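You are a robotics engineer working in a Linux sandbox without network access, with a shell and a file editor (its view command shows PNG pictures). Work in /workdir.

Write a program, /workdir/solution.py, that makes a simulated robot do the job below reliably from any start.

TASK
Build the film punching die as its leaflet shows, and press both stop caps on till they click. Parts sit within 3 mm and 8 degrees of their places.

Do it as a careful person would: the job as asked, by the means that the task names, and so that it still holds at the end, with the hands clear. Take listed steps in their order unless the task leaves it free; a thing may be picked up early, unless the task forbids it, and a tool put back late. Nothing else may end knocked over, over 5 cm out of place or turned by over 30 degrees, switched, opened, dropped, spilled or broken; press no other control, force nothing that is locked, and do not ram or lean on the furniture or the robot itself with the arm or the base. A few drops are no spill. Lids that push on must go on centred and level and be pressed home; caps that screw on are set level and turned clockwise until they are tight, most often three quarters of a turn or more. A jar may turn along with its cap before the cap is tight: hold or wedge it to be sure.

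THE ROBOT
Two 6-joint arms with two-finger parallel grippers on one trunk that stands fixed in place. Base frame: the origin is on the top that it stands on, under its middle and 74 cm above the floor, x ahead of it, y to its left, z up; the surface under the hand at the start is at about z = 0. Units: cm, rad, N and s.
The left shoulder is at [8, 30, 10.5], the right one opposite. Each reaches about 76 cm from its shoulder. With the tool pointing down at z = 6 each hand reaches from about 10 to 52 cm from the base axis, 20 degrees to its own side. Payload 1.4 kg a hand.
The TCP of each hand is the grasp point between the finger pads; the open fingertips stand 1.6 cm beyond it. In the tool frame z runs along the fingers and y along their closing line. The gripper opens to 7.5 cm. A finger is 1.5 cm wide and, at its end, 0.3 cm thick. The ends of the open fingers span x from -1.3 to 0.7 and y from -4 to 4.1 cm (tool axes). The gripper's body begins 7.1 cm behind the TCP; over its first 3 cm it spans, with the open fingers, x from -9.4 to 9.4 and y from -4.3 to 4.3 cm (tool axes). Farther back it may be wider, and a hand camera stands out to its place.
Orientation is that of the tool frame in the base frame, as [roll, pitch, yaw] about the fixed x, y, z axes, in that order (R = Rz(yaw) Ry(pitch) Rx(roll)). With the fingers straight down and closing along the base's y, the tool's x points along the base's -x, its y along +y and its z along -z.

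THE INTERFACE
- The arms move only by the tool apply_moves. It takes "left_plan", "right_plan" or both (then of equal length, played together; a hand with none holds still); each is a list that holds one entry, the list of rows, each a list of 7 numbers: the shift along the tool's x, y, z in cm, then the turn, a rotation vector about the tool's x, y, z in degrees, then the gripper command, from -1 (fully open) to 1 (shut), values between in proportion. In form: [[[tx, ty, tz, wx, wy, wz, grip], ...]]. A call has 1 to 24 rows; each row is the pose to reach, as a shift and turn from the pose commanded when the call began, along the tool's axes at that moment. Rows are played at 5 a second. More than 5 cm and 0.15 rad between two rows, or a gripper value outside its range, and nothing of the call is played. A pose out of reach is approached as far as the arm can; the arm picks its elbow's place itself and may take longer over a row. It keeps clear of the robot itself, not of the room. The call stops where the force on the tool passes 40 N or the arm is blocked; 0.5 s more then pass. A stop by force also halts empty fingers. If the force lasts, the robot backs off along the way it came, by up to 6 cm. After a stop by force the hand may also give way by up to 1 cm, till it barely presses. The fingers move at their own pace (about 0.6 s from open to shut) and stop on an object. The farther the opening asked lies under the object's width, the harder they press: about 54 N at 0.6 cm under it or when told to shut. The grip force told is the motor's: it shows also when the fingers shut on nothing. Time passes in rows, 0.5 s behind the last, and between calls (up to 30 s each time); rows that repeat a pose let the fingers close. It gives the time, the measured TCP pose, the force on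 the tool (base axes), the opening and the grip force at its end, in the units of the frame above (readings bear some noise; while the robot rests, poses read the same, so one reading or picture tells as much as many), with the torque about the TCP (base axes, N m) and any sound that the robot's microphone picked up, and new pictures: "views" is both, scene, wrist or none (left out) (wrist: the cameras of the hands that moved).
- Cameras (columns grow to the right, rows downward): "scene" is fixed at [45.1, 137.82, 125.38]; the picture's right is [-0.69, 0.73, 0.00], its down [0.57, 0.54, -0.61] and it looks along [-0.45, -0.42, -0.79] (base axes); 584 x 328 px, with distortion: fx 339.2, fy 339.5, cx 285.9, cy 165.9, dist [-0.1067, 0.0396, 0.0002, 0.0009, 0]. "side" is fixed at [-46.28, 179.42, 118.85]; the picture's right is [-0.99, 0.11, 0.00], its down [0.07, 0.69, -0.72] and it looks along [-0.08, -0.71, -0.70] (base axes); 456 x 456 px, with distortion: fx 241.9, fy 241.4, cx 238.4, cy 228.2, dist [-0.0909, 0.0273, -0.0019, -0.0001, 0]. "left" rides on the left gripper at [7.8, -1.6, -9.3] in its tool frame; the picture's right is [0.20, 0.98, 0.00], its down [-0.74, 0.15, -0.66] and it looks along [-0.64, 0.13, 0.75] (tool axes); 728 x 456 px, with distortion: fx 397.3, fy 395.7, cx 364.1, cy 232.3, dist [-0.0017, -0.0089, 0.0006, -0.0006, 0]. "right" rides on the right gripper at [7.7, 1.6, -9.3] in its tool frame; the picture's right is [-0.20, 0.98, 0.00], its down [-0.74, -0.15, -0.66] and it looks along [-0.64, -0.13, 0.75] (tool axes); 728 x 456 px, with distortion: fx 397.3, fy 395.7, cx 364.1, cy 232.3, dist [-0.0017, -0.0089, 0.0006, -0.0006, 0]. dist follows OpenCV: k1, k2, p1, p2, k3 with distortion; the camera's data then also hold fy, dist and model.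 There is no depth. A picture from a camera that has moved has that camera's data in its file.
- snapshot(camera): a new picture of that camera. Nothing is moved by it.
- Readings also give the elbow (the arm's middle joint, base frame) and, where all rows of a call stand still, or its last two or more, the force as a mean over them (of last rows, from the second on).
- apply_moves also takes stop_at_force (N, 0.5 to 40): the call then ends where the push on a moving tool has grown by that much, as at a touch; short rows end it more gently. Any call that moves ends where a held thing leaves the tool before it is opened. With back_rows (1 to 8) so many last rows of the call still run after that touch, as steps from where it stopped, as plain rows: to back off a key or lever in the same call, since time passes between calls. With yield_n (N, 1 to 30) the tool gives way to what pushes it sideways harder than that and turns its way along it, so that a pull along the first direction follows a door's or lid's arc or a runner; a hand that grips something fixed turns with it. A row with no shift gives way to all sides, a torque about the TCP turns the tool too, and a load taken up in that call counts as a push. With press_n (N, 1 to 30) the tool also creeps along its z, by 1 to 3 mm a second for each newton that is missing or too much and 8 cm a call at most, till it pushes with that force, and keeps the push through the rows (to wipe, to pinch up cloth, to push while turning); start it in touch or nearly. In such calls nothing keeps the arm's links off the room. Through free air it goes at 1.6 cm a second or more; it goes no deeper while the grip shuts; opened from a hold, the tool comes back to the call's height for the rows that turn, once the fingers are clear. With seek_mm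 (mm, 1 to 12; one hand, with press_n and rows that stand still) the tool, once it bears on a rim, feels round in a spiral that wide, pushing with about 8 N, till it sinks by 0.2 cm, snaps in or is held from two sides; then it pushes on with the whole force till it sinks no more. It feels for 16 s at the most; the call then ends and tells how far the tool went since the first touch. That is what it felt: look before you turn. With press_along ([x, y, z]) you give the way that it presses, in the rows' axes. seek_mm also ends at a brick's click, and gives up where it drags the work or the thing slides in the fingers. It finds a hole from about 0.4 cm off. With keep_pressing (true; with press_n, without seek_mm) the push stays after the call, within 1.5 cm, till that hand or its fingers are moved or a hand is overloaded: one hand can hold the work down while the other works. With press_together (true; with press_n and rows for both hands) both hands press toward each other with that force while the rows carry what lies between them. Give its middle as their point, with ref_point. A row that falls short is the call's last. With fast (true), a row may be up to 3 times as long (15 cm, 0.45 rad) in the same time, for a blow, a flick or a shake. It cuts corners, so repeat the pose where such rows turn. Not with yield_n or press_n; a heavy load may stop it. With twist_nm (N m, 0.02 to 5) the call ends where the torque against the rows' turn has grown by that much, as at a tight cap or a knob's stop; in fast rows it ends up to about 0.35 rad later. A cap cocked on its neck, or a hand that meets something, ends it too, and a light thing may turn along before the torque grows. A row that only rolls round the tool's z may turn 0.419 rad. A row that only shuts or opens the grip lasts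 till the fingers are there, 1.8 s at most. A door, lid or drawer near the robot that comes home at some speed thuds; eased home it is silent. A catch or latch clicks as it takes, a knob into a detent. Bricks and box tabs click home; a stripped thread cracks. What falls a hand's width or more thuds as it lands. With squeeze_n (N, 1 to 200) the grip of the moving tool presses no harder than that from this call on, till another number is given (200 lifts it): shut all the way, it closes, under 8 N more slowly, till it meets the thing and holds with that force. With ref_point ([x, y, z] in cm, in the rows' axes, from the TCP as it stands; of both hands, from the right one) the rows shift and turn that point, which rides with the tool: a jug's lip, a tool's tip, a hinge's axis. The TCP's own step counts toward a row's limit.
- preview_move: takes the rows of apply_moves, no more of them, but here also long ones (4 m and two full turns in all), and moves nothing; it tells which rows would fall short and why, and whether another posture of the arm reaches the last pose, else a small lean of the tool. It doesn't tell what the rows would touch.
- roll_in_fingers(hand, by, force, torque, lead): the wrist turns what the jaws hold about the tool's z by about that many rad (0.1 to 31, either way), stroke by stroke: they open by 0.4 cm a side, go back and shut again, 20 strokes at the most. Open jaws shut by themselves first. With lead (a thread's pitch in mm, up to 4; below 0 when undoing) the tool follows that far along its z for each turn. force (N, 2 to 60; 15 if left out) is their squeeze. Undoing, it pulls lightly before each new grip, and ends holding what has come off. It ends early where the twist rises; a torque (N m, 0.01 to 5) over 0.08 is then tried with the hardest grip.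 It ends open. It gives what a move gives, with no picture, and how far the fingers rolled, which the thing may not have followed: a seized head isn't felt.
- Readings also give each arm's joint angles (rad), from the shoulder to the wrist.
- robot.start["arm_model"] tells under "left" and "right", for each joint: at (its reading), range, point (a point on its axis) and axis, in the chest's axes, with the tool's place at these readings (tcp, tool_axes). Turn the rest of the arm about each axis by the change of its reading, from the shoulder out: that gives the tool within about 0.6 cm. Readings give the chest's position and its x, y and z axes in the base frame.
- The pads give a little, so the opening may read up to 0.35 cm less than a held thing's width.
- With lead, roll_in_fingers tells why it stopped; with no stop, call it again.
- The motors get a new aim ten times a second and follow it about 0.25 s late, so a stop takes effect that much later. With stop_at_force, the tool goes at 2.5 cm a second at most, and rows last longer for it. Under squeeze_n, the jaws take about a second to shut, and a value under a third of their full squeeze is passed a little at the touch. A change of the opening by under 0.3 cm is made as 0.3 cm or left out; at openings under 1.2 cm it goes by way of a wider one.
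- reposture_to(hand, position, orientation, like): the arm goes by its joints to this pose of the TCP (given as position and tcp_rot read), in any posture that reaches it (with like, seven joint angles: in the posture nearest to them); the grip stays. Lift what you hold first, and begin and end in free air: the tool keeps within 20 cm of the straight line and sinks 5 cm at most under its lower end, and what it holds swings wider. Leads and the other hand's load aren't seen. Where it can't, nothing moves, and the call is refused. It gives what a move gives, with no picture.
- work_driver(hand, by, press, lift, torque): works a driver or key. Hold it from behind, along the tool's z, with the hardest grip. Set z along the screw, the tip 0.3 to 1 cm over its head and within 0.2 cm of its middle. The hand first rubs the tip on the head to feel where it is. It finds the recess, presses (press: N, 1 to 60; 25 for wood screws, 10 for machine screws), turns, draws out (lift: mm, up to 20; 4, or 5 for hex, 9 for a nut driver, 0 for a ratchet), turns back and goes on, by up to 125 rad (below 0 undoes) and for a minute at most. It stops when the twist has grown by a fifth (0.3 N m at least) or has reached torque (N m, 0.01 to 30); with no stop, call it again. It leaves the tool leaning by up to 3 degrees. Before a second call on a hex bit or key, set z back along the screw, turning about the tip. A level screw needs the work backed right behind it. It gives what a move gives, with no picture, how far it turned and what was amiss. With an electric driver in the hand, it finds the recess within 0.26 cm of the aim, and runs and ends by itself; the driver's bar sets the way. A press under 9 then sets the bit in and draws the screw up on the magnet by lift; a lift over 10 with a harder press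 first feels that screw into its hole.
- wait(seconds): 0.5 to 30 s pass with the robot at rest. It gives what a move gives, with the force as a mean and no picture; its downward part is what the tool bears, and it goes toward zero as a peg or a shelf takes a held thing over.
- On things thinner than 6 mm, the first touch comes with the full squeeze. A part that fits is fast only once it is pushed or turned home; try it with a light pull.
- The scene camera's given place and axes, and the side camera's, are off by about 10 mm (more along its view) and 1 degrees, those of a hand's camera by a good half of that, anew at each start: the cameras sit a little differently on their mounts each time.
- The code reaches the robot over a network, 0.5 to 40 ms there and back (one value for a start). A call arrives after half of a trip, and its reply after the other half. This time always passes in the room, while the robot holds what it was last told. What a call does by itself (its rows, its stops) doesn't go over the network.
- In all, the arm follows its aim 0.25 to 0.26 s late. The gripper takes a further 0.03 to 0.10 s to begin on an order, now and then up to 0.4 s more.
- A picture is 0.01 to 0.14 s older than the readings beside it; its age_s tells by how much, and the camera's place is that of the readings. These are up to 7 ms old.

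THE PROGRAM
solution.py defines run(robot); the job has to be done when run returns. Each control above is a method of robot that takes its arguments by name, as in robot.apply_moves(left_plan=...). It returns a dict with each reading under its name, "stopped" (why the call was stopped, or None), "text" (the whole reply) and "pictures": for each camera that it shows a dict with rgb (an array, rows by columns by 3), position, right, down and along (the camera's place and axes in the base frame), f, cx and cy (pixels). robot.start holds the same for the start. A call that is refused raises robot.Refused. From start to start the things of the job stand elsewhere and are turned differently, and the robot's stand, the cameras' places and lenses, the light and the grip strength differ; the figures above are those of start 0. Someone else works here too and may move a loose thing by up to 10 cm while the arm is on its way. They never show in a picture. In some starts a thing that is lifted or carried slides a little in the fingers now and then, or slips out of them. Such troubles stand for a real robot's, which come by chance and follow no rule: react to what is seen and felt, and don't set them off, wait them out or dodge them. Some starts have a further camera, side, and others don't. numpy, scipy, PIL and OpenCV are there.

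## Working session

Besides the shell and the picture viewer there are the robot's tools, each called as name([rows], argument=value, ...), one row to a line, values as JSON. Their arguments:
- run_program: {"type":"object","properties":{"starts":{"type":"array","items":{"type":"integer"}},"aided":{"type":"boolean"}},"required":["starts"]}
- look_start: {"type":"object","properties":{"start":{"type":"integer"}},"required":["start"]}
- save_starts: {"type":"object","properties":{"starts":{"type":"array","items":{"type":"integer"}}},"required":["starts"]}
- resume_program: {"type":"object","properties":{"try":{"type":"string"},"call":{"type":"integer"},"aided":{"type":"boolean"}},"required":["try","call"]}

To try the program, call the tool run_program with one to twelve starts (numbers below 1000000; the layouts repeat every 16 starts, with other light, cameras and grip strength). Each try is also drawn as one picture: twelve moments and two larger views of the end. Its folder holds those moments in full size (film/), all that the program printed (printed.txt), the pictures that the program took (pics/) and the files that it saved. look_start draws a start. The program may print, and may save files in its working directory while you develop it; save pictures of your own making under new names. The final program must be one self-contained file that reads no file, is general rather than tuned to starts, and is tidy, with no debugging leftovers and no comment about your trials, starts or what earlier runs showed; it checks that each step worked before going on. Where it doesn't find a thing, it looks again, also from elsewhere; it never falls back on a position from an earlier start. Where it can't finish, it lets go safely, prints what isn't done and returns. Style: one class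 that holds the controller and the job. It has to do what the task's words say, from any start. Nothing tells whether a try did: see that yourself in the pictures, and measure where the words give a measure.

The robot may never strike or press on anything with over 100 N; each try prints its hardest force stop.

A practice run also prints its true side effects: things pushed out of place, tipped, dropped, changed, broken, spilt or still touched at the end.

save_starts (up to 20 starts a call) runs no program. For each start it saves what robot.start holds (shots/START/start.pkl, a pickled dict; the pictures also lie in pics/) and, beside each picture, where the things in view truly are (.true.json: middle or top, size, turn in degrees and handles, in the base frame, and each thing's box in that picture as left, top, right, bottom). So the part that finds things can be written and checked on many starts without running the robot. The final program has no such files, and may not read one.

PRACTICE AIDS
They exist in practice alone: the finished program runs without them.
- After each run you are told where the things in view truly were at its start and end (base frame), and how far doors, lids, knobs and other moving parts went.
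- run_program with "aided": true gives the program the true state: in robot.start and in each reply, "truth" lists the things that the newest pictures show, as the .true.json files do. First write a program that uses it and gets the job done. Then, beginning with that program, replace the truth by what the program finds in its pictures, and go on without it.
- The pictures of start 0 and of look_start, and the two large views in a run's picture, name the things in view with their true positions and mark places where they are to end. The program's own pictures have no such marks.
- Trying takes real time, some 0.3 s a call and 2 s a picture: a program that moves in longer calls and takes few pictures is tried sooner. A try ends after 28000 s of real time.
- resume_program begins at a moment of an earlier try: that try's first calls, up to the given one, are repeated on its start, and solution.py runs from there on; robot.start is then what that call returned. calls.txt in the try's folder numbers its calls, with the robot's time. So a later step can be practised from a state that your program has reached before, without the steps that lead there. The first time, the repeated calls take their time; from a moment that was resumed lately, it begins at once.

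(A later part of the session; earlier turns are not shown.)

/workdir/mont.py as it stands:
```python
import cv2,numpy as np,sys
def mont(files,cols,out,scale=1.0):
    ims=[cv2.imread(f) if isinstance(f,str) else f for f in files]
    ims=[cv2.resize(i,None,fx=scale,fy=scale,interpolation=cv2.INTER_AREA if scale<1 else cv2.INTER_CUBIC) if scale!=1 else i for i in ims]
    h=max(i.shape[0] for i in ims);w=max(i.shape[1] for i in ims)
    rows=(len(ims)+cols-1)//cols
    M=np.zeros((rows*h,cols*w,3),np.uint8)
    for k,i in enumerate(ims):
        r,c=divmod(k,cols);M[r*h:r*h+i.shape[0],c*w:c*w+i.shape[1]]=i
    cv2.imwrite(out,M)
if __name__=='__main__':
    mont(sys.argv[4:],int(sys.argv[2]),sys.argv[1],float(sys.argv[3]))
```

run_program(starts=[288,289,290,291,292,293,294,295,299,301,302,303])

```text
start 288: the program ran to its end; ended at 846 s after 758 calls; force stops 0; side effects: none; picture: runs/046_start288/film.png
truly, at the start (base frame, cm): black die plate middle [34.2, 64.0, 0.5], turned 168.0 degrees; brass guide plate middle [10.4, 52.2, 0.4], turned 57.0 degrees; red top plate middle [40.8, 29.3, 0.6], turned 58.0 degrees; window punch middle [40.3, 52.3, 1.7], turned 51.0 degrees; yellow die spring middle [13.7, 26.8, 1.9], turned -72.0 degrees; yellow die spring middle [18.9, 9.0, 1.9], turned 141.0 degrees; black stop cap middle [48.5, 12.4, 0.9], turned 107.0 degrees; scrap tray middle [31.5, -39.0, 1.1], turned -90.0 degrees; black front bezel middle [28.0, -19.0, 3.8], turned -90.0 degrees; new screen middle [28.0, -19.0, 2.6], turned -90.0 degrees; panel back case middle [28.0, -19.0, 2.9], turned -90.0 degrees; display leaflet middle [58.9, -19.0, 13.3], turned -90.0 degrees; punching die leaflet middle [61.6, 36.2,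 13.3], turned -88.0 degrees; cracked screen middle [25.5, 0.5, 1.6], turned -87.0 degrees
truly, at the end (base frame, cm): black die plate middle [27.5, 40.5, 2.7], turned -90.0 degrees; brass guide plate middle [27.5, 40.5, 3.6], turned -90.0 degrees; red top plate middle [27.5, 40.5, 6.6], turned 90.0 degrees; window punch middle [26.8, 38.5, 4.2], turned 90.0 degrees; yellow die spring middle [27.5, 48.4, 4.1], turned -160.0 degrees; yellow die spring middle [27.5, 32.7, 4.1], turned -173.0 degrees; black stop cap middle [27.5, 32.7, 8.2], turned 62.0 degrees; black stop cap middle [27.5, 48.3, 8.2], turned -36.0 degrees; black front bezel middle [28.0, -19.0, 3.8], turned -90.0 degrees; new screen middle [28.0, -19.0, 2.6], turned -90.0 degrees; panel back case middle [28.0, -19.0, 2.9], turned -90.0 degrees; scrap tray middle [31.5, -39.0, 1.1], turned -90.0 degrees; display leaflet middle [58.9, -19.0, 13.3], turned -90.0 degrees; cracked screen middle [25.5, 0.5, 1.6], turned -87.0 degrees; punching die leaflet middle [61.6, 36.2, 13.3], turned -88.0 degrees
The die is built and both caps have clicked.

start 289: the program ran to its end; ended at 787 s after 539 calls; force stops 0; side effects: none; picture: runs/046_start289/film.png
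truly, at the start (base frame, cm): black die plate middle [35.2, 36.0, 0.5], turned 3.0 degrees; brass guide plate middle [12.7, 6.4, 0.4], turned -174.0 degrees; red top plate middle [41.1, 12.6, 0.6], turned 70.0 degrees; window punch middle [25.7, 27.8, 1.7], turned 27.0 degrees; yellow die spring middle [36.4, -3.6, 1.9], turned 118.0 degrees; yellow die spring middle [36.2, -14.5, 1.9], turned 96.0 degrees; cracked screen middle [25.5, -29.5, 1.6], turned -87.0 degrees; silver thumb nut middle [28.0, -43.4, 4.9], turned -90.0 degrees; black front bezel middle [28.0, -49.0, 3.8], turned -90.0 degrees; new screen middle [28.0, -49.0, 2.6], turned -90.0 degrees; panel back case middle [28.0, -49.0, 2.9], turned -90.0 degrees; display leaflet middle [58.9, -49.0, 13.3], turned -90.0 degrees; silver thumb nut middle [28.0, -54.6, 4.9], turned -90.0 degrees; punching die leaflet middle [60.2, 3.4, 13.3], turned -83.0 degrees; scrap tray middle [31.5, -69.0, 1.1], turned -90.0 degrees
truly, at the end (base frame, cm): black die plate middle [27.5, 10.5, 2.7], turned -90.0 degrees; brass guide plate middle [27.5, 10.5, 3.6], turned -90.0 degrees; red top plate middle [27.5, 10.5, 6.6], turned -90.0 degrees; window punch middle [26.8, 8.5, 4.2], turned -89.0 degrees; black stop cap middle [27.5, 18.3, 8.2], turned 21.0 degrees; cracked screen middle [25.5, -29.5, 1.6], turned -87.0 degrees; silver thumb nut middle [28.0, -43.4, 4.9], turned -90.0 degrees; black front bezel middle [28.0, -49.0, 3.8], turned -90.0 degrees; clear cover window middle [28.0, -49.0, 3.2], turned -90.0 degrees; new screen middle [28.0, -49.0, 2.6], turned -90.0 degrees; panel back case middle [28.0, -49.0, 2.9], turned -90.0 degrees; silver thumb nut middle [28.0, -54.6, 4.9], turned -90.0 degrees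; blue plug middle [29.9, 54.3, 0.6], turned -180.0 degrees; red plug middle [34.0, 56.3, 0.6], turned 180.0 degrees; display leaflet middle [58.9, -49.0, 13.3], turned -90.0 degrees; punching die leaflet middle [60.2, 3.4, 13.3], turned -83.0 degrees
Trying again: the die plate is not where it was seen.
The die is built and both caps have clicked.

start 290: the program ran to its end; ended at 793 s after 603 calls; force stops 0; side effects: none; picture: runs/046_start290/film.png
truly, at the start (base frame, cm): black die plate middle [36.4, 55.6, 0.5], turned 81.0 degrees; brass guide plate middle [15.8, 46.7, 0.4], turned 17.0 degrees; red top plate middle [38.5, 33.1, 0.6], turned -88.0 degrees; window punch middle [38.3, 19.4, 1.7], turned -102.0 degrees; yellow die spring middle [48.3, 23.4, 1.9], turned -82.0 degrees; black stop cap middle [42.9, 20.6, 0.9], turned -64.0 degrees; black front bezel middle [28.0, -29.0, 3.8], turned -90.0 degrees; display leaflet middle [58.9, -29.0, 13.3], turned -90.0 degrees; punching die leaflet middle [62.2, 37.5, 13.3], turned -90.0 degrees; scrap tray middle [31.5, -49.0, 1.1], turned -90.0 degrees; cracked screen middle [25.5, -9.5, 1.6], turned -87.0 degrees
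truly, at the end (base frame, cm): black die plate middle [27.5, 30.5, 2.7], turned -90.0 degrees; brass guide plate middle [27.5, 30.5, 3.6], turned -90.0 degrees; red top plate middle [27.5, 30.5, 6.6], turned -90.0 degrees; window punch middle [26.8, 28.5, 4.2], turned 90.0 degrees; black stop cap middle [27.5, 22.7, 8.2], turned 132.0 degrees; black stop cap middle [27.5, 38.3, 8.2], turned -107.0 degrees; black front bezel middle [28.0, -29.0, 3.8], turned -90.0 degrees; cracked screen middle [25.5, -9.5, 1.6], turned -87.0 degrees; scrap tray middle [31.5, -49.0, 1.1], turned -90.0 degrees; display leaflet middle [58.9, -29.0, 13.3], turned -90.0 degrees; punching die leaflet middle [62.2, 37.5, 13.3], turned -90.0 degrees
The die is built and both caps have clicked.

start 291: the program ran to its end; ended at 1684 s after 1157 calls; force stops 1, the hardest at 43 N; side effects: none; picture: runs/046_start291/film.png
truly, at the start (base frame, cm): black die plate middle [13.2, 2.3, 0.5], turned 140.0 degrees; brass guide plate middle [34.0, 29.7, 0.4], turned 168.0 degrees; red top plate middle [38.5, 11.0, 0.6], turned -90.0 degrees; window punch middle [15.1, 24.4, 1.7], turned -78.0 degrees; square punch middle [41.9, -5.3, 1.7], turned 127.0 degrees; yellow die spring middle [46.5, -1.5, 1.9], turned 104.0 degrees; yellow die spring middle [19.6, -16.4, 1.9], turned -93.0 degrees; black stop cap middle [47.7, 15.7, 0.9], turned -6.0 degrees; black stop cap middle [17.2, -9.8, 0.9], turned 20.0 degrees; cracked screen middle [25.5, -29.5, 1.6], turned -87.0 degrees; silver thumb nut middle [28.0, -43.4, 4.9], turned -90.0 degrees; black front bezel middle [28.0, -49.0, 3.8], turned -90.0 degrees; new screen middle [28.0, -49.0, 2.6], turned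 -90.0 degrees; panel back case middle [28.0, -49.0, 2.9], turned -90.0 degrees; punching die leaflet middle [62.3, 17.1, 13.3], turned -90.0 degrees; display leaflet middle [58.9, -49.0, 13.3], turned -90.0 degrees
truly, at the end (base frame, cm): black die plate middle [27.5, 10.6, 2.7], turned -90.0 degrees; brass guide plate middle [27.5, 10.6, 3.6], turned -90.0 degrees; red top plate middle [27.5, 10.5, 6.6], turned -90.0 degrees; window punch middle [26.8, 8.6, 4.2], turned -90.0 degrees; square punch middle [27.2, 11.9, 4.2], turned 180.0 degrees; yellow die spring middle [27.5, 18.3, 4.1], turned 112.0 degrees; yellow die spring middle [27.5, 2.8, 4.1], turned -150.0 degrees; black stop cap middle [27.5, 18.3, 8.2], turned -66.0 degrees; black stop cap middle [27.5, 2.7, 8.2], turned -175.0 degrees; cracked screen middle [25.5, -29.5, 1.6], turned -87.0 degrees; silver thumb nut middle [28.0, -43.4, 4.9], turned -90.0 degrees; black front bezel middle [28.0, -49.0, 3.8], turned -90.0 degrees; clear cover window middle [28.0, -49.0, 3.2], turned -90.0 degrees; new screen middle [28.0, -49.0, 2.6], turned -90.0 degrees; panel back case middle [28.0, -49.0, 2.9], turned -90.0 degrees; silver thumb nut middle [28.0, -54.6, 4.9], turned -90.0 degrees
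Trying again: the square punch slipped out of the fingers.
Trying again: the spring is not in its guide.
Trying again: the spring is not where it was seen.
The die is built and both caps have clicked.

start 292: the program ran to its end; ended at 1177 s after 818 calls; force stops 0; side effects: none; picture: runs/046_start292/film.png
truly, at the start (base frame, cm): black die plate middle [37.5, 20.1, 0.5], turned -155.0 degrees; brass guide plate middle [10.2, 5.5, 0.4], turned 75.0 degrees; red top plate middle [38.0, -0.1, 0.6], turned -87.0 degrees; window punch middle [44.0, -20.5, 1.7], turned 136.0 degrees; yellow die spring middle [45.6, 12.1, 1.9], turned 103.0 degrees; black stop cap middle [39.8, -14.5, 0.9], turned -137.0 degrees; cracked screen middle [25.5, -39.5, 1.6], turned -87.0 degrees; red plug middle [34.0, 46.3, 0.6], turned 180.0 degrees; punching die leaflet middle [58.3, 6.6, 13.3], turned -90.0 degrees; black front bezel middle [28.0, -59.0, 3.8], turned -90.0 degrees; new screen middle [28.0, -59.0, 2.6], turned -90.0 degrees; panel back case middle [28.0, -59.0, 2.9], turned -90.0 degrees; display leaflet middle [58.9, -59.0, 13.3], turned -90.0 degrees; wiring chart middle [63.9, 65.2, 13.3], turned -90.0 degrees
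truly, at the end (base frame, cm): black die plate middle [27.5, 0.4, 2.7], turned -90.0 degrees; brass guide plate middle [27.5, 0.5, 3.6], turned -90.0 degrees; red top plate middle [27.5, 0.5, 6.6], turned -90.0 degrees; black stop cap middle [27.5, -7.3, 8.2], turned -87.0 degrees; cracked screen middle [25.5, -39.5, 1.6], turned -87.0 degrees; black front bezel middle [28.0, -59.0, 3.8], turned -90.0 degrees; new screen middle [28.0, -59.0, 2.6], turned -90.0 degrees; panel back case middle [28.0, -59.0, 2.9], turned -90.0 degrees; punching die leaflet middle [58.3, 6.6, 13.3], turned -90.0 degrees
Trying again: the spring slipped out of the fingers.
Trying again: the cap is not where it was seen.
The die is built and both caps have clicked.

start 293: the program ran to its end; ended at 782 s after 635 calls; force stops 0; side effects: none; picture: runs/046_start293/film.png
truly, at the start (base frame, cm): black die plate middle [26.0, 60.5, 0.5], turned 130.0 degrees; brass guide plate middle [13.0, 45.6, 0.4], turned -73.0 degrees; red top plate middle [38.7, 54.0, 0.6], turned -91.0 degrees; window punch middle [39.0, 26.0, 1.7], turned 60.0 degrees; yellow die spring middle [49.0, 12.4, 1.9], turned 126.0 degrees; black stop cap middle [39.5, 40.1, 0.9], turned 122.0 degrees; scrap tray middle [31.5, -39.0, 1.1], turned -90.0 degrees; black front bezel middle [28.0, -19.0, 3.8], turned -90.0 degrees; new screen middle [28.0, -19.0, 2.6], turned -90.0 degrees; panel back case middle [28.0, -19.0, 2.9], turned -90.0 degrees; display leaflet middle [58.9, -19.0, 13.3], turned -90.0 degrees; punching die leaflet middle [59.2, 42.2, 13.3], turned -82.0 degrees; cracked screen middle [25.5, 0.5, 1.6], turned -87.0 degrees
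truly, at the end (base frame, cm): black die plate middle [27.6, 40.5, 2.7], turned -90.0 degrees; brass guide plate middle [27.5, 40.5, 3.6], turned -90.0 degrees; red top plate middle [27.5, 40.6, 6.6], turned -90.0 degrees; window punch middle [26.8, 38.5, 4.2], turned 90.0 degrees; yellow die spring middle [27.5, 32.6, 4.1], turned 120.0 degrees; black stop cap middle [27.5, 48.3, 8.2], turned 167.0 degrees; black stop cap middle [27.5, 32.7, 8.2], turned -4.0 degrees; scrap tray middle [31.5, -39.0, 1.1], turned -90.0 degrees; display leaflet middle [58.9, -19.0, 13.3], turned -90.0 degrees; cracked screen middle [25.5, 0.5, 1.6], turned -87.0 degrees; punching die leaflet middle [59.2, 42.2, 13.3], turned -82.0 degrees
The die is built and both caps have clicked.

start 294: the program ran to its end; ended at 861 s after 617 calls; force stops 0; side effects: none; picture: runs/046_start294/film.png
truly, at the start (base frame, cm): black die plate middle [38.8, 36.4, 0.5], turned 89.0 degrees; brass guide plate middle [21.8, 41.4, 0.4], turned 65.0 degrees; red top plate middle [41.8, 12.4, 0.6], turned -75.0 degrees; window punch middle [10.3, 1.1, 1.7], turned 43.0 degrees; yellow die spring middle [33.7, 9.8, 1.9], turned 46.0 degrees; yellow die spring middle [5.9, 13.2, 1.9], turned 15.0 degrees; black stop cap middle [38.0, 25.1, 0.9], turned 64.0 degrees; black stop cap middle [47.1, -7.3, 0.9], turned -12.0 degrees; silver thumb nut middle [28.0, -33.4, 4.9], turned -90.0 degrees; black front bezel middle [28.0, -39.0, 3.8], turned -90.0 degrees; clear cover window middle [28.0, -39.0, 3.2], turned -90.0 degrees; new screen middle [28.0, -39.0, 2.6], turned -90.0 degrees; cracked screen middle [25.5, -19.5, 1.6], turned -87.0 degrees; punching die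 leaflet middle [60.1, 24.2, 13.3], turned -96.0 degrees; display leaflet middle [58.9, -39.0, 13.3], turned -90.0 degrees; scrap tray middle [31.5, -59.0, 1.1], turned -90.0 degrees
truly, at the end (base frame, cm): black die plate middle [27.5, 20.5, 2.7], turned -90.0 degrees; brass guide plate middle [27.5, 20.5, 3.6], turned -90.0 degrees; red top plate middle [27.5, 20.5, 6.6], turned -90.0 degrees; yellow die spring middle [27.4, 12.7, 4.1], turned -16.0 degrees; black stop cap middle [27.5, 12.7, 8.2], turned -113.0 degrees; silver thumb nut middle [28.0, -33.4, 4.9], turned -90.0 degrees; black front bezel middle [28.0, -39.0, 3.8], turned -90.0 degrees; clear cover window middle [28.0, -39.0, 3.2], turned -90.0 degrees; new screen middle [28.0, -39.0, 2.6], turned -90.0 degrees; silver thumb nut middle [28.0, -44.6, 4.9], turned -90.0 degrees; display leaflet middle [58.9, -39.0, 13.3], turned -90.0 degrees; punching die leaflet middle [60.1, 24.2, 13.3], turned -96.0 degrees; scrap tray middle [31.5, -59.0, 1.1], turned -90.0 degrees; green plug middle [17.6, 64.8, 0.6], turned 180.0 degrees
The die is built and both caps have clicked.

start 295: the program ran to its end; ended at 820 s after 582 calls; force stops 0; side effects: none; picture: runs/046_start295/film.png
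truly, at the start (base frame, cm): black die plate middle [32.2, 23.4, 0.5], turned 108.0 degrees; brass guide plate middle [17.6, 21.3, 0.4], turned 164.0 degrees; red top plate middle [42.7, 3.4, 0.6], turned -80.0 degrees; window punch middle [40.2, -17.8, 1.7], turned -163.0 degrees; pilot punch middle [47.0, -12.9, 1.7], turned 24.0 degrees; yellow die spring middle [14.1, -1.9, 1.9], turned 38.0 degrees; yellow die spring middle [20.6, -11.8, 1.9], turned 4.0 degrees; black stop cap middle [51.0, -22.3, 0.9], turned 17.0 degrees; cracked screen middle [25.5, -39.5, 1.6], turned -87.0 degrees; red plug middle [34.0, 46.3, 0.6], turned 180.0 degrees; silver thumb nut middle [28.0, -53.4, 4.9], turned -90.0 degrees; punching die leaflet middle [61.3, 9.6, 13.3], turned -88.0 degrees; black front bezel middle [28.0, -59.0, 3.8], turned -90.0 degrees; new screen middle [28.0, -59.0, 2.6], turned -90.0 degrees; panel back case middle [28.0, -59.0, 2.9], turned -90.0 degrees; display leaflet middle [58.9, -59.0, 13.3], turned -90.0 degrees
truly, at the end (base frame, cm): black die plate middle [27.5, 0.4, 2.7], turned -90.0 degrees; brass guide plate middle [27.5, 0.5, 3.6], turned -90.0 degrees; red top plate middle [27.5, 0.5, 6.6], turned -90.0 degrees; window punch middle [26.8, -1.5, 4.2], turned -90.0 degrees; black stop cap middle [27.5, -7.3, 8.2], turned 47.0 degrees; cracked screen middle [25.5, -39.5, 1.6], turned -87.0 degrees; silver thumb nut middle [28.0, -53.4, 4.9], turned -90.0 degrees; black front bezel middle [28.0, -59.0, 3.8], turned -90.0 degrees; clear cover window middle [28.0, -59.0, 3.2], turned -90.0 degrees; new screen middle [28.0, -59.0, 2.6], turned -90.0 degrees; panel back case middle [28.0, -59.0, 2.9], turned -90.0 degrees; silver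 thumb nut middle [28.0, -64.6, 4.9], turned -90.0 degrees; punching die leaflet middle [61.3, 9.6, 13.3], turned -88.0 degrees
The die is built and both caps have clicked.

start 299: the program ran to its end; ended at 785 s after 593 calls; force stops 0; side effects: none; picture: runs/046_start299/film.png
truly, at the start (base frame, cm): black die plate middle [41.7, 30.2, 0.5], turned -116.0 degrees; brass guide plate middle [13.8, 7.7, 0.4], turned -4.0 degrees; red top plate middle [29.2, 39.7, 0.6], turned 93.0 degrees; window punch middle [33.1, 25.2, 1.7], turned -44.0 degrees; square punch middle [8.5, 0.8, 1.7], turned 80.0 degrees; yellow die spring middle [15.8, 18.4, 1.9], turned 55.0 degrees; yellow die spring middle [18.8, -2.4, 1.9], turned -11.0 degrees; black stop cap middle [9.3, -10.9, 0.9], turned -86.0 degrees; black stop cap middle [45.2, 15.0, 0.9], turned 93.0 degrees; cracked screen middle [25.5, -29.5, 1.6], turned -87.0 degrees; silver thumb nut middle [28.0, -43.4, 4.9], turned -90.0 degrees; black front bezel middle [28.0, -49.0, 3.8], turned -90.0 degrees; clear cover window middle [28.0, -49.0, 3.2], turned -90.0 degrees; new screen middle [28.0, -49.0, 2.6], turned -90.0 degrees; panel back case middle [28.0, -49.0, 2.9], turned -90.0 degrees; display leaflet middle [58.9, -49.0, 13.3], turned -90.0 degrees
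truly, at the end (base frame, cm): black die plate middle [27.5, 10.5, 2.7], turned -90.0 degrees; brass guide plate middle [27.5, 10.5, 3.6], turned -90.0 degrees; red top plate middle [27.5, 10.5, 6.6], turned 90.0 degrees; window punch middle [26.7, 8.5, 4.2], turned -90.0 degrees; square punch middle [27.3, 11.8, 4.2], turned -90.0 degrees; yellow die spring middle [27.4, 18.3, 4.1], turned 66.0 degrees; yellow die spring middle [27.5, 2.7, 4.1], turned 53.0 degrees; black stop cap middle [27.5, 2.7, 8.2], turned 3.0 degrees; black stop cap middle [27.5, 18.3, 8.2], turned 33.0 degrees; cracked screen middle [25.5, -29.5, 1.6], turned -87.0 degrees; silver thumb nut middle [28.0, -43.4, 4.9], turned -90.0 degrees; black front bezel middle [28.0, -49.0, 3.8], turned -90.0 degrees; clear cover window middle [28.0, -49.0, 3.2], turned -90.0 degrees; new screen middle [28.0, -49.0, 2.6], turned -90.0 degrees; panel back case middle [28.0, -49.0, 2.9], turned -90.0 degrees; silver thumb nut middle [28.0, -54.6, 4.9], turned -90.0 degrees
The die is built and both caps have clicked.

start 301: the program ran to its end; ended at 889 s after 615 calls; force stops 0; side effects: none; picture: runs/046_start301/film.png
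truly, at the start (base frame, cm): black die plate middle [40.8, 20.7, 0.5], turned 128.0 degrees; brass guide plate middle [20.4, 31.9, 0.4], turned 172.0 degrees; red top plate middle [41.4, -11.6, 0.6], turned 97.0 degrees; window punch middle [32.9, -21.1, 1.7], turned 61.0 degrees; yellow die spring middle [44.9, 2.4, 1.9], turned 91.0 degrees; yellow die spring middle [36.6, 6.3, 1.9], turned -160.0 degrees; black stop cap middle [34.0, -15.4, 0.9], turned 82.0 degrees; cracked screen middle [25.5, -29.5, 1.6], turned -87.0 degrees; silver thumb nut middle [28.0, -43.4, 4.9], turned -90.0 degrees; black front bezel middle [28.0, -49.0, 3.8], turned -90.0 degrees; new screen middle [28.0, -49.0, 2.6], turned -90.0 degrees; panel back case middle [28.0, -49.0, 2.9], turned -90.0 degrees; display leaflet middle [58.9, -49.0, 13.3], turned -90.0 degrees; punching die leaflet middle [58.8, 9.5, 13.3], turned -87.0 degrees; blue plug middle [29.9, 54.3, 0.6], turned -180.0 degrees; yellow plug middle [21.7, 53.5, 0.6], turned 180.0 degrees
truly, at the end (base frame, cm): black die plate middle [27.5, 10.5, 2.7], turned -90.0 degrees; brass guide plate middle [27.5, 10.5, 3.6], turned -90.0 degrees; red top plate middle [27.5, 10.5, 6.6], turned 90.0 degrees; window punch middle [26.8, 8.5, 4.2], turned 90.0 degrees; black stop cap middle [27.5, 18.3, 8.2], turned -84.0 degrees; cracked screen middle [25.5, -29.5, 1.6], turned -87.0 degrees; silver thumb nut middle [28.0, -43.4, 4.9], turned -90.0 degrees; black front bezel middle [28.0, -49.0, 3.8], turned -90.0 degrees; new screen middle [28.0, -49.0, 2.6], turned -90.0 degrees; panel back case middle [28.0, -49.0, 2.9], turned -90.0 degrees; yellow plug middle [21.7, 53.5, 0.6], turned 180.0 degrees; blue plug middle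 [29.9, 54.3, 0.6], turned -180.0 degrees; black plug middle [25.8, 55.5, 0.6], turned 180.0 degrees; red plug middle [34.0, 56.3, 0.6], turned 180.0 degrees; display leaflet middle [58.9, -49.0, 13.3], turned -90.0 degrees; punching die leaflet middle [58.8, 9.5, 13.3], turned -87.0 degrees
The die is built and both caps have clicked.

start 302: the program ran to its end; ended at 872 s after 612 calls; force stops 0; side effects: none; picture: runs/046_start302/film.png
truly, at the start (base frame, cm): black die plate middle [40.1, 15.8, 0.5], turned 85.0 degrees; brass guide plate middle [12.3, 11.3, 0.4], turned 82.0 degrees; red top plate middle [23.7, 23.4, 0.6], turned 83.0 degrees; window punch middle [43.3, -8.5, 1.7], turned -115.0 degrees; yellow die spring middle [13.1, 0.9, 1.9], turned -25.0 degrees; yellow die spring middle [19.5, -11.2, 1.9], turned 160.0 degrees; black stop cap middle [44.0, -17.2, 0.9], turned 133.0 degrees; cracked screen middle [25.5, -39.5, 1.6], turned -87.0 degrees; blue plug middle [29.9, 44.3, 0.6], turned -180.0 degrees; red plug middle [34.0, 46.3, 0.6], turned 180.0 degrees; yellow plug middle [21.7, 43.5, 0.6], turned 180.0 degrees; silver thumb nut middle [28.0, -53.4, 4.9], turned -90.0 degrees; black front bezel middle [28.0, -59.0, 3.8], turned -90.0 degrees; new screen middle [28.0, -59.0, 2.6], turned -90.0 degrees; panel back case middle [28.0, -59.0, 2.9], turned -90.0 degrees; punching die leaflet middle [61.1, -1.9, 13.3], turned -95.0 degrees
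truly, at the end (base frame, cm): black die plate middle [27.4, 0.4, 2.7], turned -90.0 degrees; brass guide plate middle [27.5, 0.4, 3.6], turned -90.0 degrees; red top plate middle [27.5, 0.5, 6.6], turned 90.0 degrees; window punch middle [26.8, -1.5, 4.2], turned -90.0 degrees; black stop cap middle [27.5, -7.3, 8.2], turned 133.0 degrees; cracked screen middle [25.5, -39.5, 1.6], turned -87.0 degrees; blue plug middle [29.9, 44.3, 0.6], turned -180.0 degrees; yellow plug middle [21.7, 43.5, 0.6], turned 180.0 degrees; silver thumb nut middle [28.0, -53.4, 4.9], turned -90.0 degrees; black front bezel middle [28.0, -59.0, 3.8], turned -90.0 degrees; clear cover window middle [28.0, -59.0, 3.2], turned -90.0 degrees; new screen middle [28.0, -59.0, 2.6], turned -90.0 degrees; panel back case middle [28.0, -59.0, 2.9], turned -90.0 degrees; silver thumb nut middle [28.0, -64.6, 4.9], turned -90.0 degrees
The die is built and both caps have clicked.

start 303: the program ran to its end; ended at 939 s after 661 calls; force stops 0; side effects: none; picture: runs/046_start303/film.png
truly, at the start (base frame, cm): black die plate middle [8.8, 14.6, 0.5], turned -2.0 degrees; brass guide plate middle [28.1, 31.2, 0.4], turned -45.0 degrees; red top plate middle [39.0, 11.5, 0.6], turned -89.0 degrees; window punch middle [44.8, -9.9, 1.7], turned 39.0 degrees; square punch middle [39.6, -10.6, 1.7], turned 173.0 degrees; yellow die spring middle [45.0, 12.1, 1.9], turned 90.0 degrees; yellow die spring middle [13.9, 6.0, 1.9], turned 44.0 degrees; black stop cap middle [39.7, -4.7, 0.9], turned -168.0 degrees; black stop cap middle [45.2, 0.5, 0.9], turned -24.0 degrees; cracked screen middle [25.5, -29.5, 1.6], turned -87.0 degrees; silver thumb nut middle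 [28.0, -43.4, 4.9], turned -90.0 degrees; black front bezel middle [28.0, -49.0, 3.8], turned -90.0 degrees; clear cover window middle [28.0, -49.0, 3.2], turned -90.0 degrees; new screen middle [28.0, -49.0, 2.6], turned -90.0 degrees; panel back case middle [28.0, -49.0, 2.9], turned -90.0 degrees; display leaflet middle [58.9, -49.0, 13.3], turned -90.0 degrees
truly, at the end (base frame, cm): black die plate middle [27.5, 10.5, 2.7], turned -90.0 degrees; brass guide plate middle [27.5, 10.5, 3.6], turned -90.0 degrees; red top plate middle [27.5, 10.5, 6.6], turned -90.0 degrees; window punch middle [26.8, 8.6, 4.2], turned 90.0 degrees; square punch middle [27.3, 11.8, 4.2], turned 0.0 degrees; yellow die spring middle [27.5, 2.8, 4.1], turned 96.0 degrees; yellow die spring middle [27.4, 18.3, 4.1], turned -46.0 degrees; black stop cap middle [27.5, 2.7, 8.2], turned 58.0 degrees; black stop cap middle [27.5, 18.3, 8.2], turned -159.0 degrees; cracked screen middle [25.5, -29.5, 1.6], turned -87.0 degrees; silver thumb nut middle [28.0, -43.4, 4.9], turned -90.0 degrees; black front bezel middle [28.0, -49.0, 3.8], turned -90.0 degrees; clear cover window middle [28.0, -49.0, 3.2], turned -90.0 degrees; new screen middle [28.0, -49.0, 2.6], turned -90.0 degrees; panel back case middle [28.0, -49.0, 2.9], turned -90.0 degrees; silver thumb nut middle [28.0, -54.6, 4.9], turned -90.0 degrees
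Trying again: the hand does not get to its place.
Trying again: the spring is not where it was seen.
The die is built and both caps have clicked.
```

```bash
cd /workdir; python3 sm.py 046; grep -H -E "LOW|SETTLE" runs/046*/log.txt | cut -c10-260 | grep -E "None|SETTLE|False"
```

```text
046_start288  0:Lt2h-.11 1:Lt1h-.06 2:Lt1h-.0 3:Lt1h.01 4:L(-.08)t1h.05 5:L(.04)t1h.05 6:L(-.10)t1h.03 7:Lp-0.1 {436 left hand out of reach, approached as far as the arm can: row 1 (row 1}  {441 left hand out of reach, approached as far as the arm can: row 9 (row 9}  {442 left hand out of reach, approached as far as the arm can: row 5 (row 5} (.03)t1h.11 8:L(.12)t1h.1 9:Lt10h.03 10:L(.01)t1h-.01 11:L(-.17)t1h.12 [758] END t=846 real 1082
046_start289  0:Lt1h-.03 1:Rt1h-.09 2:L <107 die plate is not where it was seen>  SEARCH@110 Lt1h.02 3:Lp0.1t1h.02 4:L(.22)t1h.04 5:L(.15)t1h-.01 6:L(.08)t1h-.01 7:L(-.02)t1h.09 8:Rp-0.1(-.06)t1h.09 9:Lt1h.01 10:L(.01)t1h.05 11:R(.04)t1h.05 [539] END t=787 real 932
046_start290  0:Lt1h-.07 1:Lt1h-.02 2:Lt1h.01 3:Lt1h.03 4:Lp-0.1(.46)t1h.04 5:Lp-0.5t1h-.9 TAMP@323 h-.04h-.05 6:L(.00)t1h.02 7:L(-.13)t1h-.06 8:L(.06)t1h.1 9:Lt1h.05 10:L(-.02)t1h.08 11:L(.29)t2h.05 [603] END t=793 real 944
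046_start291  0:Lt1 {70 stopped in row 12 (left hand): the force on the tool passed its limit } h-.04 TAMP@78 h-.07h-.03 1:Rt2h-.08 2:Lp-0.3t1h.05 TAMP@188 h.08h.11 3:LsLt2h.02 4:L(.07)t1h-.01 5:Rs(-.26) {356 stopped in row 9 (right hand): the held thing left the tool}  <356 square punch slipped out of the fingers>  SEARCH@358 Rs(-.21)Rsp-0.6(.34)L(.28)t1h.01 6:L(-.00)t8h-.04 TAMP@641 h-.07h-.05 7:Lp-0.1(-.28)t1h-.08 8:Rp-0.1(.03)t9 <859 spring is not in its guide>  PUT@861 L <883 spring is not where it was seen>  SEARCH@886 Ls {924 left hand out of reach, approached as far as the arm can: row 11 (row } (.31)Lsp-0.6(.06)L(-.18)t1h.08 9:Lt1h.43 10:L(-.26)t1h-.07 11:R(.07)t1h.08 [1157] END t=1684 real 1949
046_start292  0:Rt1h.08 1:Rt1h-.1 2:LsLt1h.02 3:Lsp0.3Lt1h-.01 4:R(-.14)t1h.08 5:L(.17)t1h.05 6:R(-.16)t1h.0 7:L(-.17) {451 stopped in row 6 (left hand): the held thing left the tool}  <451 spring slipped out of the fingers> Lp-0.1(-.08)t1h-.03 8: SEARCH@499 Lsp0.1(-.11)Lsp-0.6(-.04)Lp-0.1(-.03)t4h-.01 9:Lt1h.0 10:Rp-0.1(-.26)t1h.11 11:R <762 cap is not where it was seen>  SEARCH@764 R(.19)t1h.36 [818] END t=1177 real 1351
046_start293  0:Lt2h.0 1:Lt1h-.01 2:Lt1h.04 3:Lt2h.03 4:Lt1h.12 5:L(.09)t2h.01 6:L(-.08)t1h-.04 7:L(.22)t1h-.02 8:L(-.13)t1h.02 9:Lt1h-.04 10:L(-.01)t1h.05 11:Lp-0.1(.10)t1h.07 [635] END t=782 real 1001
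046_start294  0:Lt1h-.01 1:Lt1h.0 2:Lt1h.03 3:Lt2h.04 4:L(.28)t1h.08 5:Lsp0.5(-.26)L(.19)t1h.0 6:L(.40)t1h-.07 7:L(.00)t1h.02 8:L(.33)t1h.02 9:Lt2h.0 10:L(-.11)t1h.06 11:Rs(-.04)L(.32)t1h.48 [617] END t=861 real 1058
046_start295  0:Rt1h.05 1:Rt1h-.1 2:Lt1h.01 3:LsLt1h-.0 4:R(-.59)t1h.1 5:Rp0.3(-.69)t1h-.03 6:R(-.33)t1h-.12 7:L(.32)t1h-.06 8:R(.24)t1h.1 9:Lp0.1t1h.01 10:R(-.00)t1h-.01 11:R(-.50)t1h-.01 [582] END t=820 real 997
046_start299  0:Lt1h-.04 1:Rt1h-.2 2:Lt1h.01 3:Lt1h.02 4:L(.13)t1h.04 5:Lsp-0.3(.21)L(.09)t2h.02 6:L(.02)t1h.05 7:L(.10)t1h.18 8:L(.15)t1h.12 9:Lt1h-.01 10:L(-.18)t1h-.06 11:R(.25)t1h.05 [593] END t=785 real 949
046_start301  0:Lt1h-.02 1:Rt1h-.15 2:LsLt1h-.01 3:Lp-0.3t1h.0 4:L(.28)t1h.08 5:L(.20)t1h.0 6:Rs(-.11)L(.32)t2h.05 7:L(-.06)t1h.03 8:L(-.07)t1h.03 9:Rp0.3t1h.23 10:L(.12)t1h.0 11:R(-.04)t1h-.03 [615] END t=889 real 1076
046_start302  0:Rt1h.03 1:Rt1h-.13 2:Lt1h.01 3:LsLt1h.02 4:L(-.09)t2h-.01 5:Rs(-.01)L(.34)t1h-.05 6:Rp0.1(-.22)t1h.04 7:L(.12)t1h.04 8:R(.13)t1h.01 9:Lt1h-.03 10:R(-.22)t1h.1 11:R(.03)t1h-.08 [612] END t=872 real 1040
046_start303  0:Lt1h-.04 1:Rt2h-.15 2:L {128 left hand out of reach, approached as far as the arm can: row 2 (row 2}  {129 left hand out of reach, approached as far as the arm can: row 1 (row 1}  {130 left hand out of reach, approached as far as the arm can: row 1 (row 1}  {131 left hand out of reach, approached as far as the arm can: row 1 (row 1}  {132 left hand out of reach, approached as far as the arm can: row 1 (row 1}  <132 hand does not get to its place> Lp-0.1t2h.03 3:Lt1h.02 4:L(.08)t1h.04 5:Rs(-.06)L(.15)t1h-.04 6:Rp-0.1(-.17)t1h.17 7:L(.18)t1h.03 8:L <461 spring is not where it was seen>  SEARCH@463 L(-.03)t1h.04 9:Lt1h-.0 10:Lp-0.1(.08)t1h.02 11:R(-.22)t1h-.02 [661] END t=939 real 1102
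start291/log.txt:[160] LOW None
start301/log.txt:[195] LOW None
start303/log.txt:[132] SETTLE off (0.05 0.08 1.19|-0.4 0.3 0.5) at [ 8.19 14.61  3.48] joints [ 1.16 -0.36  2.49  0.97  1.54  1.14] aim [ 1.16 -0.36  2.49  0.97  1.54  1.14] want [ 1.16 -0.33  2.53  0.92  1.54  1.13] miss 0.00
```

```bash
cd /workdir && W=150 ./lg 046_start288 | awk '/STEP 9/,/STEP 10/' | head -60
```

```text
[517] STEP 9 top plate t=583 real 737
[519] PLAN top plate [40.23 29.74] left cost 2.6 pitch 0.00 grasp 0 24 
[531] PICKED width 4.77 hold (0.06 0.00 0.01|0.0 -0.1 0.0)
[535]   offset [-0.1  -0.09  3.57] hold (-0.02 0.05 -0.06|-0.0 -0.2 0.2) 
[539]   offset [ 0.   -0.04  3.05] hold (-0.03 0.05 -0.05|-0.0 -0.2 0.2) 
[541]   offset [-0.07 -0.    2.91] hold (-0.02 0.05 -0.06|-0.0 -0.2 0.2) 
[543]   press 10 dz 0.09 F [2.6 1.8 2.3]
[544]   offset [-0.17 -0.05  2.52] hold (-0.05 0.05 -0.06|0.0 -0.4 0.1) 
[549]   offset [0.1  0.11 3.21] hold (-0.05 0.05 -0.06|0.0 -0.3 0.1) 
[553]   offset [ 0.1  -0.07  2.83] hold (-0.05 0.05 -0.06|0.0 -0.3 0.1) 
[557]   offset [0.03 0.13 2.9 ] hold (-0.06 0.05 -0.06|0.0 -0.4 0.1) 
[559]   press 10 dz 0.03 F [-3.1 -1.7  0.1]
[560]   offset [0.03 0.09 2.49] hold (-0.05 0.05 -0.06|0.0 -0.3 0.1) 
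[565]   offset [0.01 0.   3.16] hold (-0.05 0.05 -0.06|0.0 -0.3 0.1) 
[569]   offset [ 0.06 -0.12  2.87] hold (-0.05 0.05 -0.06|0.0 -0.3 0.1) 
[573]   offset [0.06 0.07 2.84] hold (-0.05 0.05 -0.06|0.0 -0.4 0.1) 
[575]   press 10 dz 0.11 F [-1.3 -1.2  0.4]
[576]   offset [0.   0.26 2.56] hold (-0.03 0.05 -0.06|-0.0 -0.2 0.2) 
[581]   offset [0.06 0.05 3.29] hold (-0.03 0.05 -0.06|-0.0 -0.2 0.2) 
[583]   offset [ 0.04 -0.02  2.9 ] hold (-0.02 0.05 -0.06|-0.0 -0.2 0.2) 
[585]   press 10 dz 0.11 F [-1.6  0.   0. ]
[586]   offset [ 0.09 -0.01  2.55] hold (-0.03 0.05 -0.06|-0.0 -0.2 0.2) 
[591]   offset [0.   0.06 3.23] hold (-0.02 0.05 -0.06|-0.0 -0.2 0.2) 
[595]   offset [ 0.07 -0.13  2.71] hold (-0.02 0.05 -0.06|-0.0 -0.2 0.2) 
[599]   offset [-0.03  0.08  2.95] hold (-0.02 0.05 -0.06|-0.0 -0.2 0.2) 
[601]   press 10 dz 0.11 F [-0.4  0.6  0.1]
[602]   offset [0.01 0.09 2.56] hold (-0.04 0.05 -0.06|0.0 -0.3 0.2) 
[607]   offset [ 0.16 -0.03  3.41] hold (-0.04 0.05 -0.06|0.0 -0.3 0.2) 
[611]   offset [0.21 0.01 2.73] hold (-0.04 0.05 -0.06|0.0 -0.3 0.2) 
[613]   press 10 dz 0.11 F [1.5 0.9 0.7]
[614]   offset [0.01 0.13 2.61] hold (-0.07 0.05 -0.06|0.0 -0.4 0.1) 
[618]   offset [0.24 0.01 3.15] hold (-0.07 0.05 -0.06|0.0 -0.4 0.1) 
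[622]   offset [ 0.19 -0.08  2.96] hold (-0.07 0.05 -0.06|0.0 -0.4 0.1) 
[626]   offset [0.18 0.02 2.81] hold (-0.07 0.05 -0.06|0.0 -0.4 0.1) 
[628]   press 10 dz 0.18 F [ 0.8  0.2 -0.7]
[629]   offset [0.17 0.04 2.66] hold (-0.10 0.05 -0.07|0.0 -0.6 0.1) 
[633]   offset [-0.13 -0.1   3.22] hold (-0.10 0.05 -0.06|0.0 -0.6 0.1) 
[637]   offset [-0.11 -0.06  2.86] hold (-0.10 0.05 -0.06|0.0 -0.6 0.1) 
[639]   press 10 dz 0.14 F [-2.  -0.8 -0.1]
[640]   offset [ 0.04 -0.03  2.59] hold (-0.08 0.05 -0.06|0.0 -0.5 0.1) 
[645]   offset [0.26 0.09 3.19] hold (-0.08 0.05 -0.06|0.0 -0.5 0.1) 
[649]   offset [ 0.37 -0.03  2.91] hold (-0.08 0.05 -0.07|0.0 -0.5 0.1) 
[651]   press 10 dz 0.09 F [-0.4  0.6  0. ]
[652]   offset [0.38 0.11 2.6 ] hold (-0.07 0.05 -0.06|0.0 -0.4 0.2) 
[655]   offset [-0.25  0.    3.23] hold (-0.07 0.05 -0.06|0.0 -0.4 0.2) 
[659]   offset [-0.18 -0.11  2.93] hold (-0.07 0.05 -0.07|0.0 -0.4 0.1) 
[663]   offset [-0.26  0.06  3.  ] hold (-0.07 0.05 -0.06|0.0 -0.4 0.1) 
[666]   press 10 dz -2.38 F [-2.1 -1.6 -0.2]
[667]   offset [-0.45 -0.01  0.21] hold (-0.01 0.05 -0.07|-0.0 -0.2 0.2) 
[667] ENTERED
[668]   press 10 dz 0.23 F [-1.3 -0.7 -0.6]
[669]   offset [-0.49 -0.04  0.2 ] hold (-0.02 0.05 -0.06|0.0 -0.2 0.2) 
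[672] HEIGHT top plate 0.03 
[674] STEP 10 cap t=733 real 947
```

```bash
cd /workdir && W=150 ./lg 046_start291 | awk '/STEP 8/,/SEARCH/' | head -70
```

```text
[701] STEP 8 spring t=1009 real 1236
[704] PLAN spring [ 20.19 -16.21] right cost 4.7 pitch -0.17 grasp 90 162 
[713]   press 9 dz 0.03 F [-0.6  0.6  0.6]
[720] PICKED width 2.01 hold (0.05 0.00 0.00|0.0 0.1 0.0)
[725]   offset [ 0.03 -0.31  7.43] hold (0.04 -0.07 -0.00|-0.1 0.1 -0.0) 
[729]   offset [0.15 0.06 6.77] hold (0.07 -0.06 0.02|-0.1 0.0 -0.0) 
[733]   offset [ 0.02 -0.05  6.57] hold (0.07 -0.06 0.01|-0.1 0.1 -0.0) 
[735]   press 10 dz -0.19 F [-1.1 -1.5 -1.2]
[736]   offset [-0.06  0.28  6.07] hold (0.17 -0.06 -0.00|-0.1 -6.5 -0.0) 
[739]   press 10 dz -0.67 F [ 0.2  0.  -0.4]
[740]   offset [-0.77  1.35  4.81] hold (0.17 -0.06 -0.00|-0.1 -6.5 -0.0) 
[746]   offset [-0.1  -0.01  7.  ] hold (0.11 -0.07 -0.04|-0.1 -6.5 -0.0) 
[750]   offset [0.03 0.04 6.58] hold (0.11 -0.07 -0.04|-0.1 -6.5 -0.0) 
[752]   press 10 dz -1.22 F [-1.3  0.6  0.2]
[753]   offset [ 0.27 -0.55  4.95] hold (0.10 -0.07 -0.05|-0.1 -6.5 -0.0) 
[759]   offset [-0.09  0.1   6.94] hold (0.10 -0.08 -0.05|-0.1 -6.5 -0.0) 
[763]   offset [-0.04  0.16  6.53] hold (0.11 -0.06 -0.05|-0.1 -6.5 -0.0) 
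[767]   offset [-0.18 -0.02  6.42] hold (0.10 -0.06 -0.05|0.0 -6.5 0.0) 
[769]   press 10 dz -1.48 F [0.9 0.  0.4]
[770]   offset [ 0.39 -0.65  4.74] hold (0.09 -0.09 -0.06|-0.1 -6.5 -0.0) 
[776]   offset [-0.05  0.07  6.84] hold (0.09 -0.09 -0.06|-0.1 -6.5 -0.0) 
[780]   offset [-0.18  0.23  6.35] hold (0.25 -0.06 0.06|-0.1 -6.5 -0.0) 
[784]   offset [ 0.04 -0.14  6.65] hold (0.10 -0.09 -0.06|-0.1 -6.5 -0.0) 
[786]   press 10 dz -1.56 F [4.2 2.6 0.8]
[787]   offset [ 0.51 -0.65  4.65] hold (0.09 -0.09 -0.06|-0.1 -6.5 -0.0) 
[793]   offset [-0.04  0.22  6.82] hold (0.26 -0.05 0.07|-0.1 -6.5 -0.0) 
[797]   offset [-0.17 -0.02  6.93] hold (0.13 -0.06 -0.03|-0.1 -6.5 -0.0) 
[801]   offset [ 0.04 -0.17  6.58] hold (0.09 -0.08 -0.06|-0.1 -6.5 -0.0) 
[803]   press 10 dz -1.59 F [-6.1 -5.3 -2.3]
[804]   offset [ 0.44 -0.71  4.63] hold (0.09 -0.08 -0.06|-0.1 -6.5 -0.0) 
[810]   offset [0.14 0.13 6.81] hold (0.10 -0.09 -0.05|-0.2 -6.5 -0.0) 
[814]   offset [-0.02  0.04  6.59] hold (0.09 -0.08 -0.06|-0.1 -6.5 -0.0) 
[817]   press 10 dz -1.47 F [-5.3 -4.7 -2. ]
[818]   offset [ 0.26 -0.66  4.75] hold (0.08 -0.09 -0.06|-0.1 -6.5 -0.0) 
[824]   offset [-0.08  0.3   6.74] hold (0.27 -0.06 0.08|-0.1 -6.5 -0.0) 
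[828]   offset [-0.06 -0.12  6.73] hold (0.09 -0.09 -0.06|-0.1 -6.5 -0.0) 
[832]   offset [0.12 0.06 6.66] hold (0.09 -0.08 -0.06|-0.1 -6.5 -0.0) 
[834]   press 10 dz -1.43 F [ 0.8 -0.8  0.3]
[835]   offset [ 0.31 -0.61  4.75] hold (0.09 -0.08 -0.06|-0.0 -6.5 -0.0) 
[841]   offset [-0.01  0.08  6.95] hold (0.10 -0.08 -0.05|-0.1 -6.5 -0.0) 
[845]   offset [-0.16  0.25  6.53] hold (0.27 -0.06 0.07|-0.1 -6.5 -0.0) 
[849]   offset [-0.01 -0.12  6.82] hold (0.09 -0.09 -0.06|-0.1 -6.4 -0.0) 
[851]   press 10 dz -1.45 F [-0.7 -1.1 -1.1]
[852]   offset [ 0.34 -0.47  4.67] hold (0.21 -0.08 0.03|-0.1 -6.5 -0.0) 
[852] ENTERED
[856]   press 10 dz -0.55 F [-0.5 -1.7  0.4]
[857]   offset [ 2.23 -0.01 -0.43] hold (0.07 -0.08 -0.07|-0.1 -6.5 -0.0) 
[859] SETBACK the spring is not in its guide
[861] PUT ASIDE
[864] SET DOWN
[870]   press 8 dz -0.12 F [-0.1 -0.8  0.3]
[879] PLAN spring [13.86 -5.37] left cost 4.7 pitch 0.00 grasp 104 144 
[883] SETBACK the spring is not where it was seen
[886] SEARCH spring 0
```

```bash
cd /workdir && cat crop.py; python3 crop.py 046_start291 4 560 380 1000 860 0.8 733 736 740 746 750 753 852 857
```

```text
import sys,cv2,glob
from mont import mont
# crop.py run cols x0 y0 x1 y1 scale n...
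d=glob.glob('/workdir/runs/'+sys.argv[1]+'*')[0];cols=int(sys.argv[2]);x0,y0,x1,y1=[2*int(v) for v in sys.argv[3:7]];sc=float(sys.argv[7]);ims=[]
for n in sys.argv[8:]:
    im=cv2.imread(f'{d}/ov/{int(n):04d}.jpg')
    if im is None:
        g=glob.glob(f"{d}/pics/{int(n):03d}_*.png")
        if not g: continue
        im=cv2.resize(cv2.imread(g[0]),None,fx=2,fy=2,interpolation=2)
    im=im[y0:y1,x0:x1].copy();cv2.putText(im,n,(5,35),0,1.1,(0,255,255),2);ims.append(im)
mont(ims,cols,'/workdir/v/a.png',sc)
```

View /workdir/v/a.png

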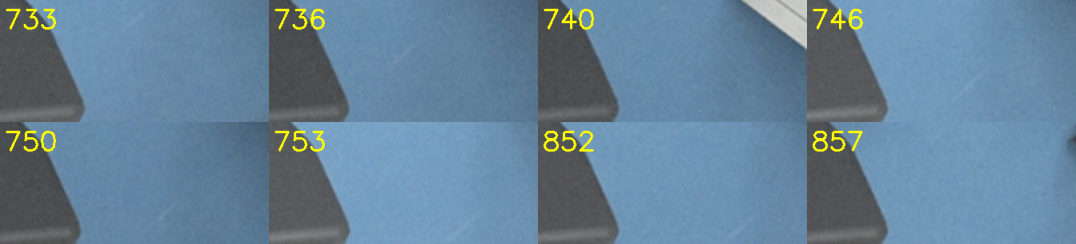

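```bash
cd /workdir && python3 crop.py 046_start291 4 270 190 470 440 0.8 733 736 740 746 750 753 852 857
```

```text
(no output)
```

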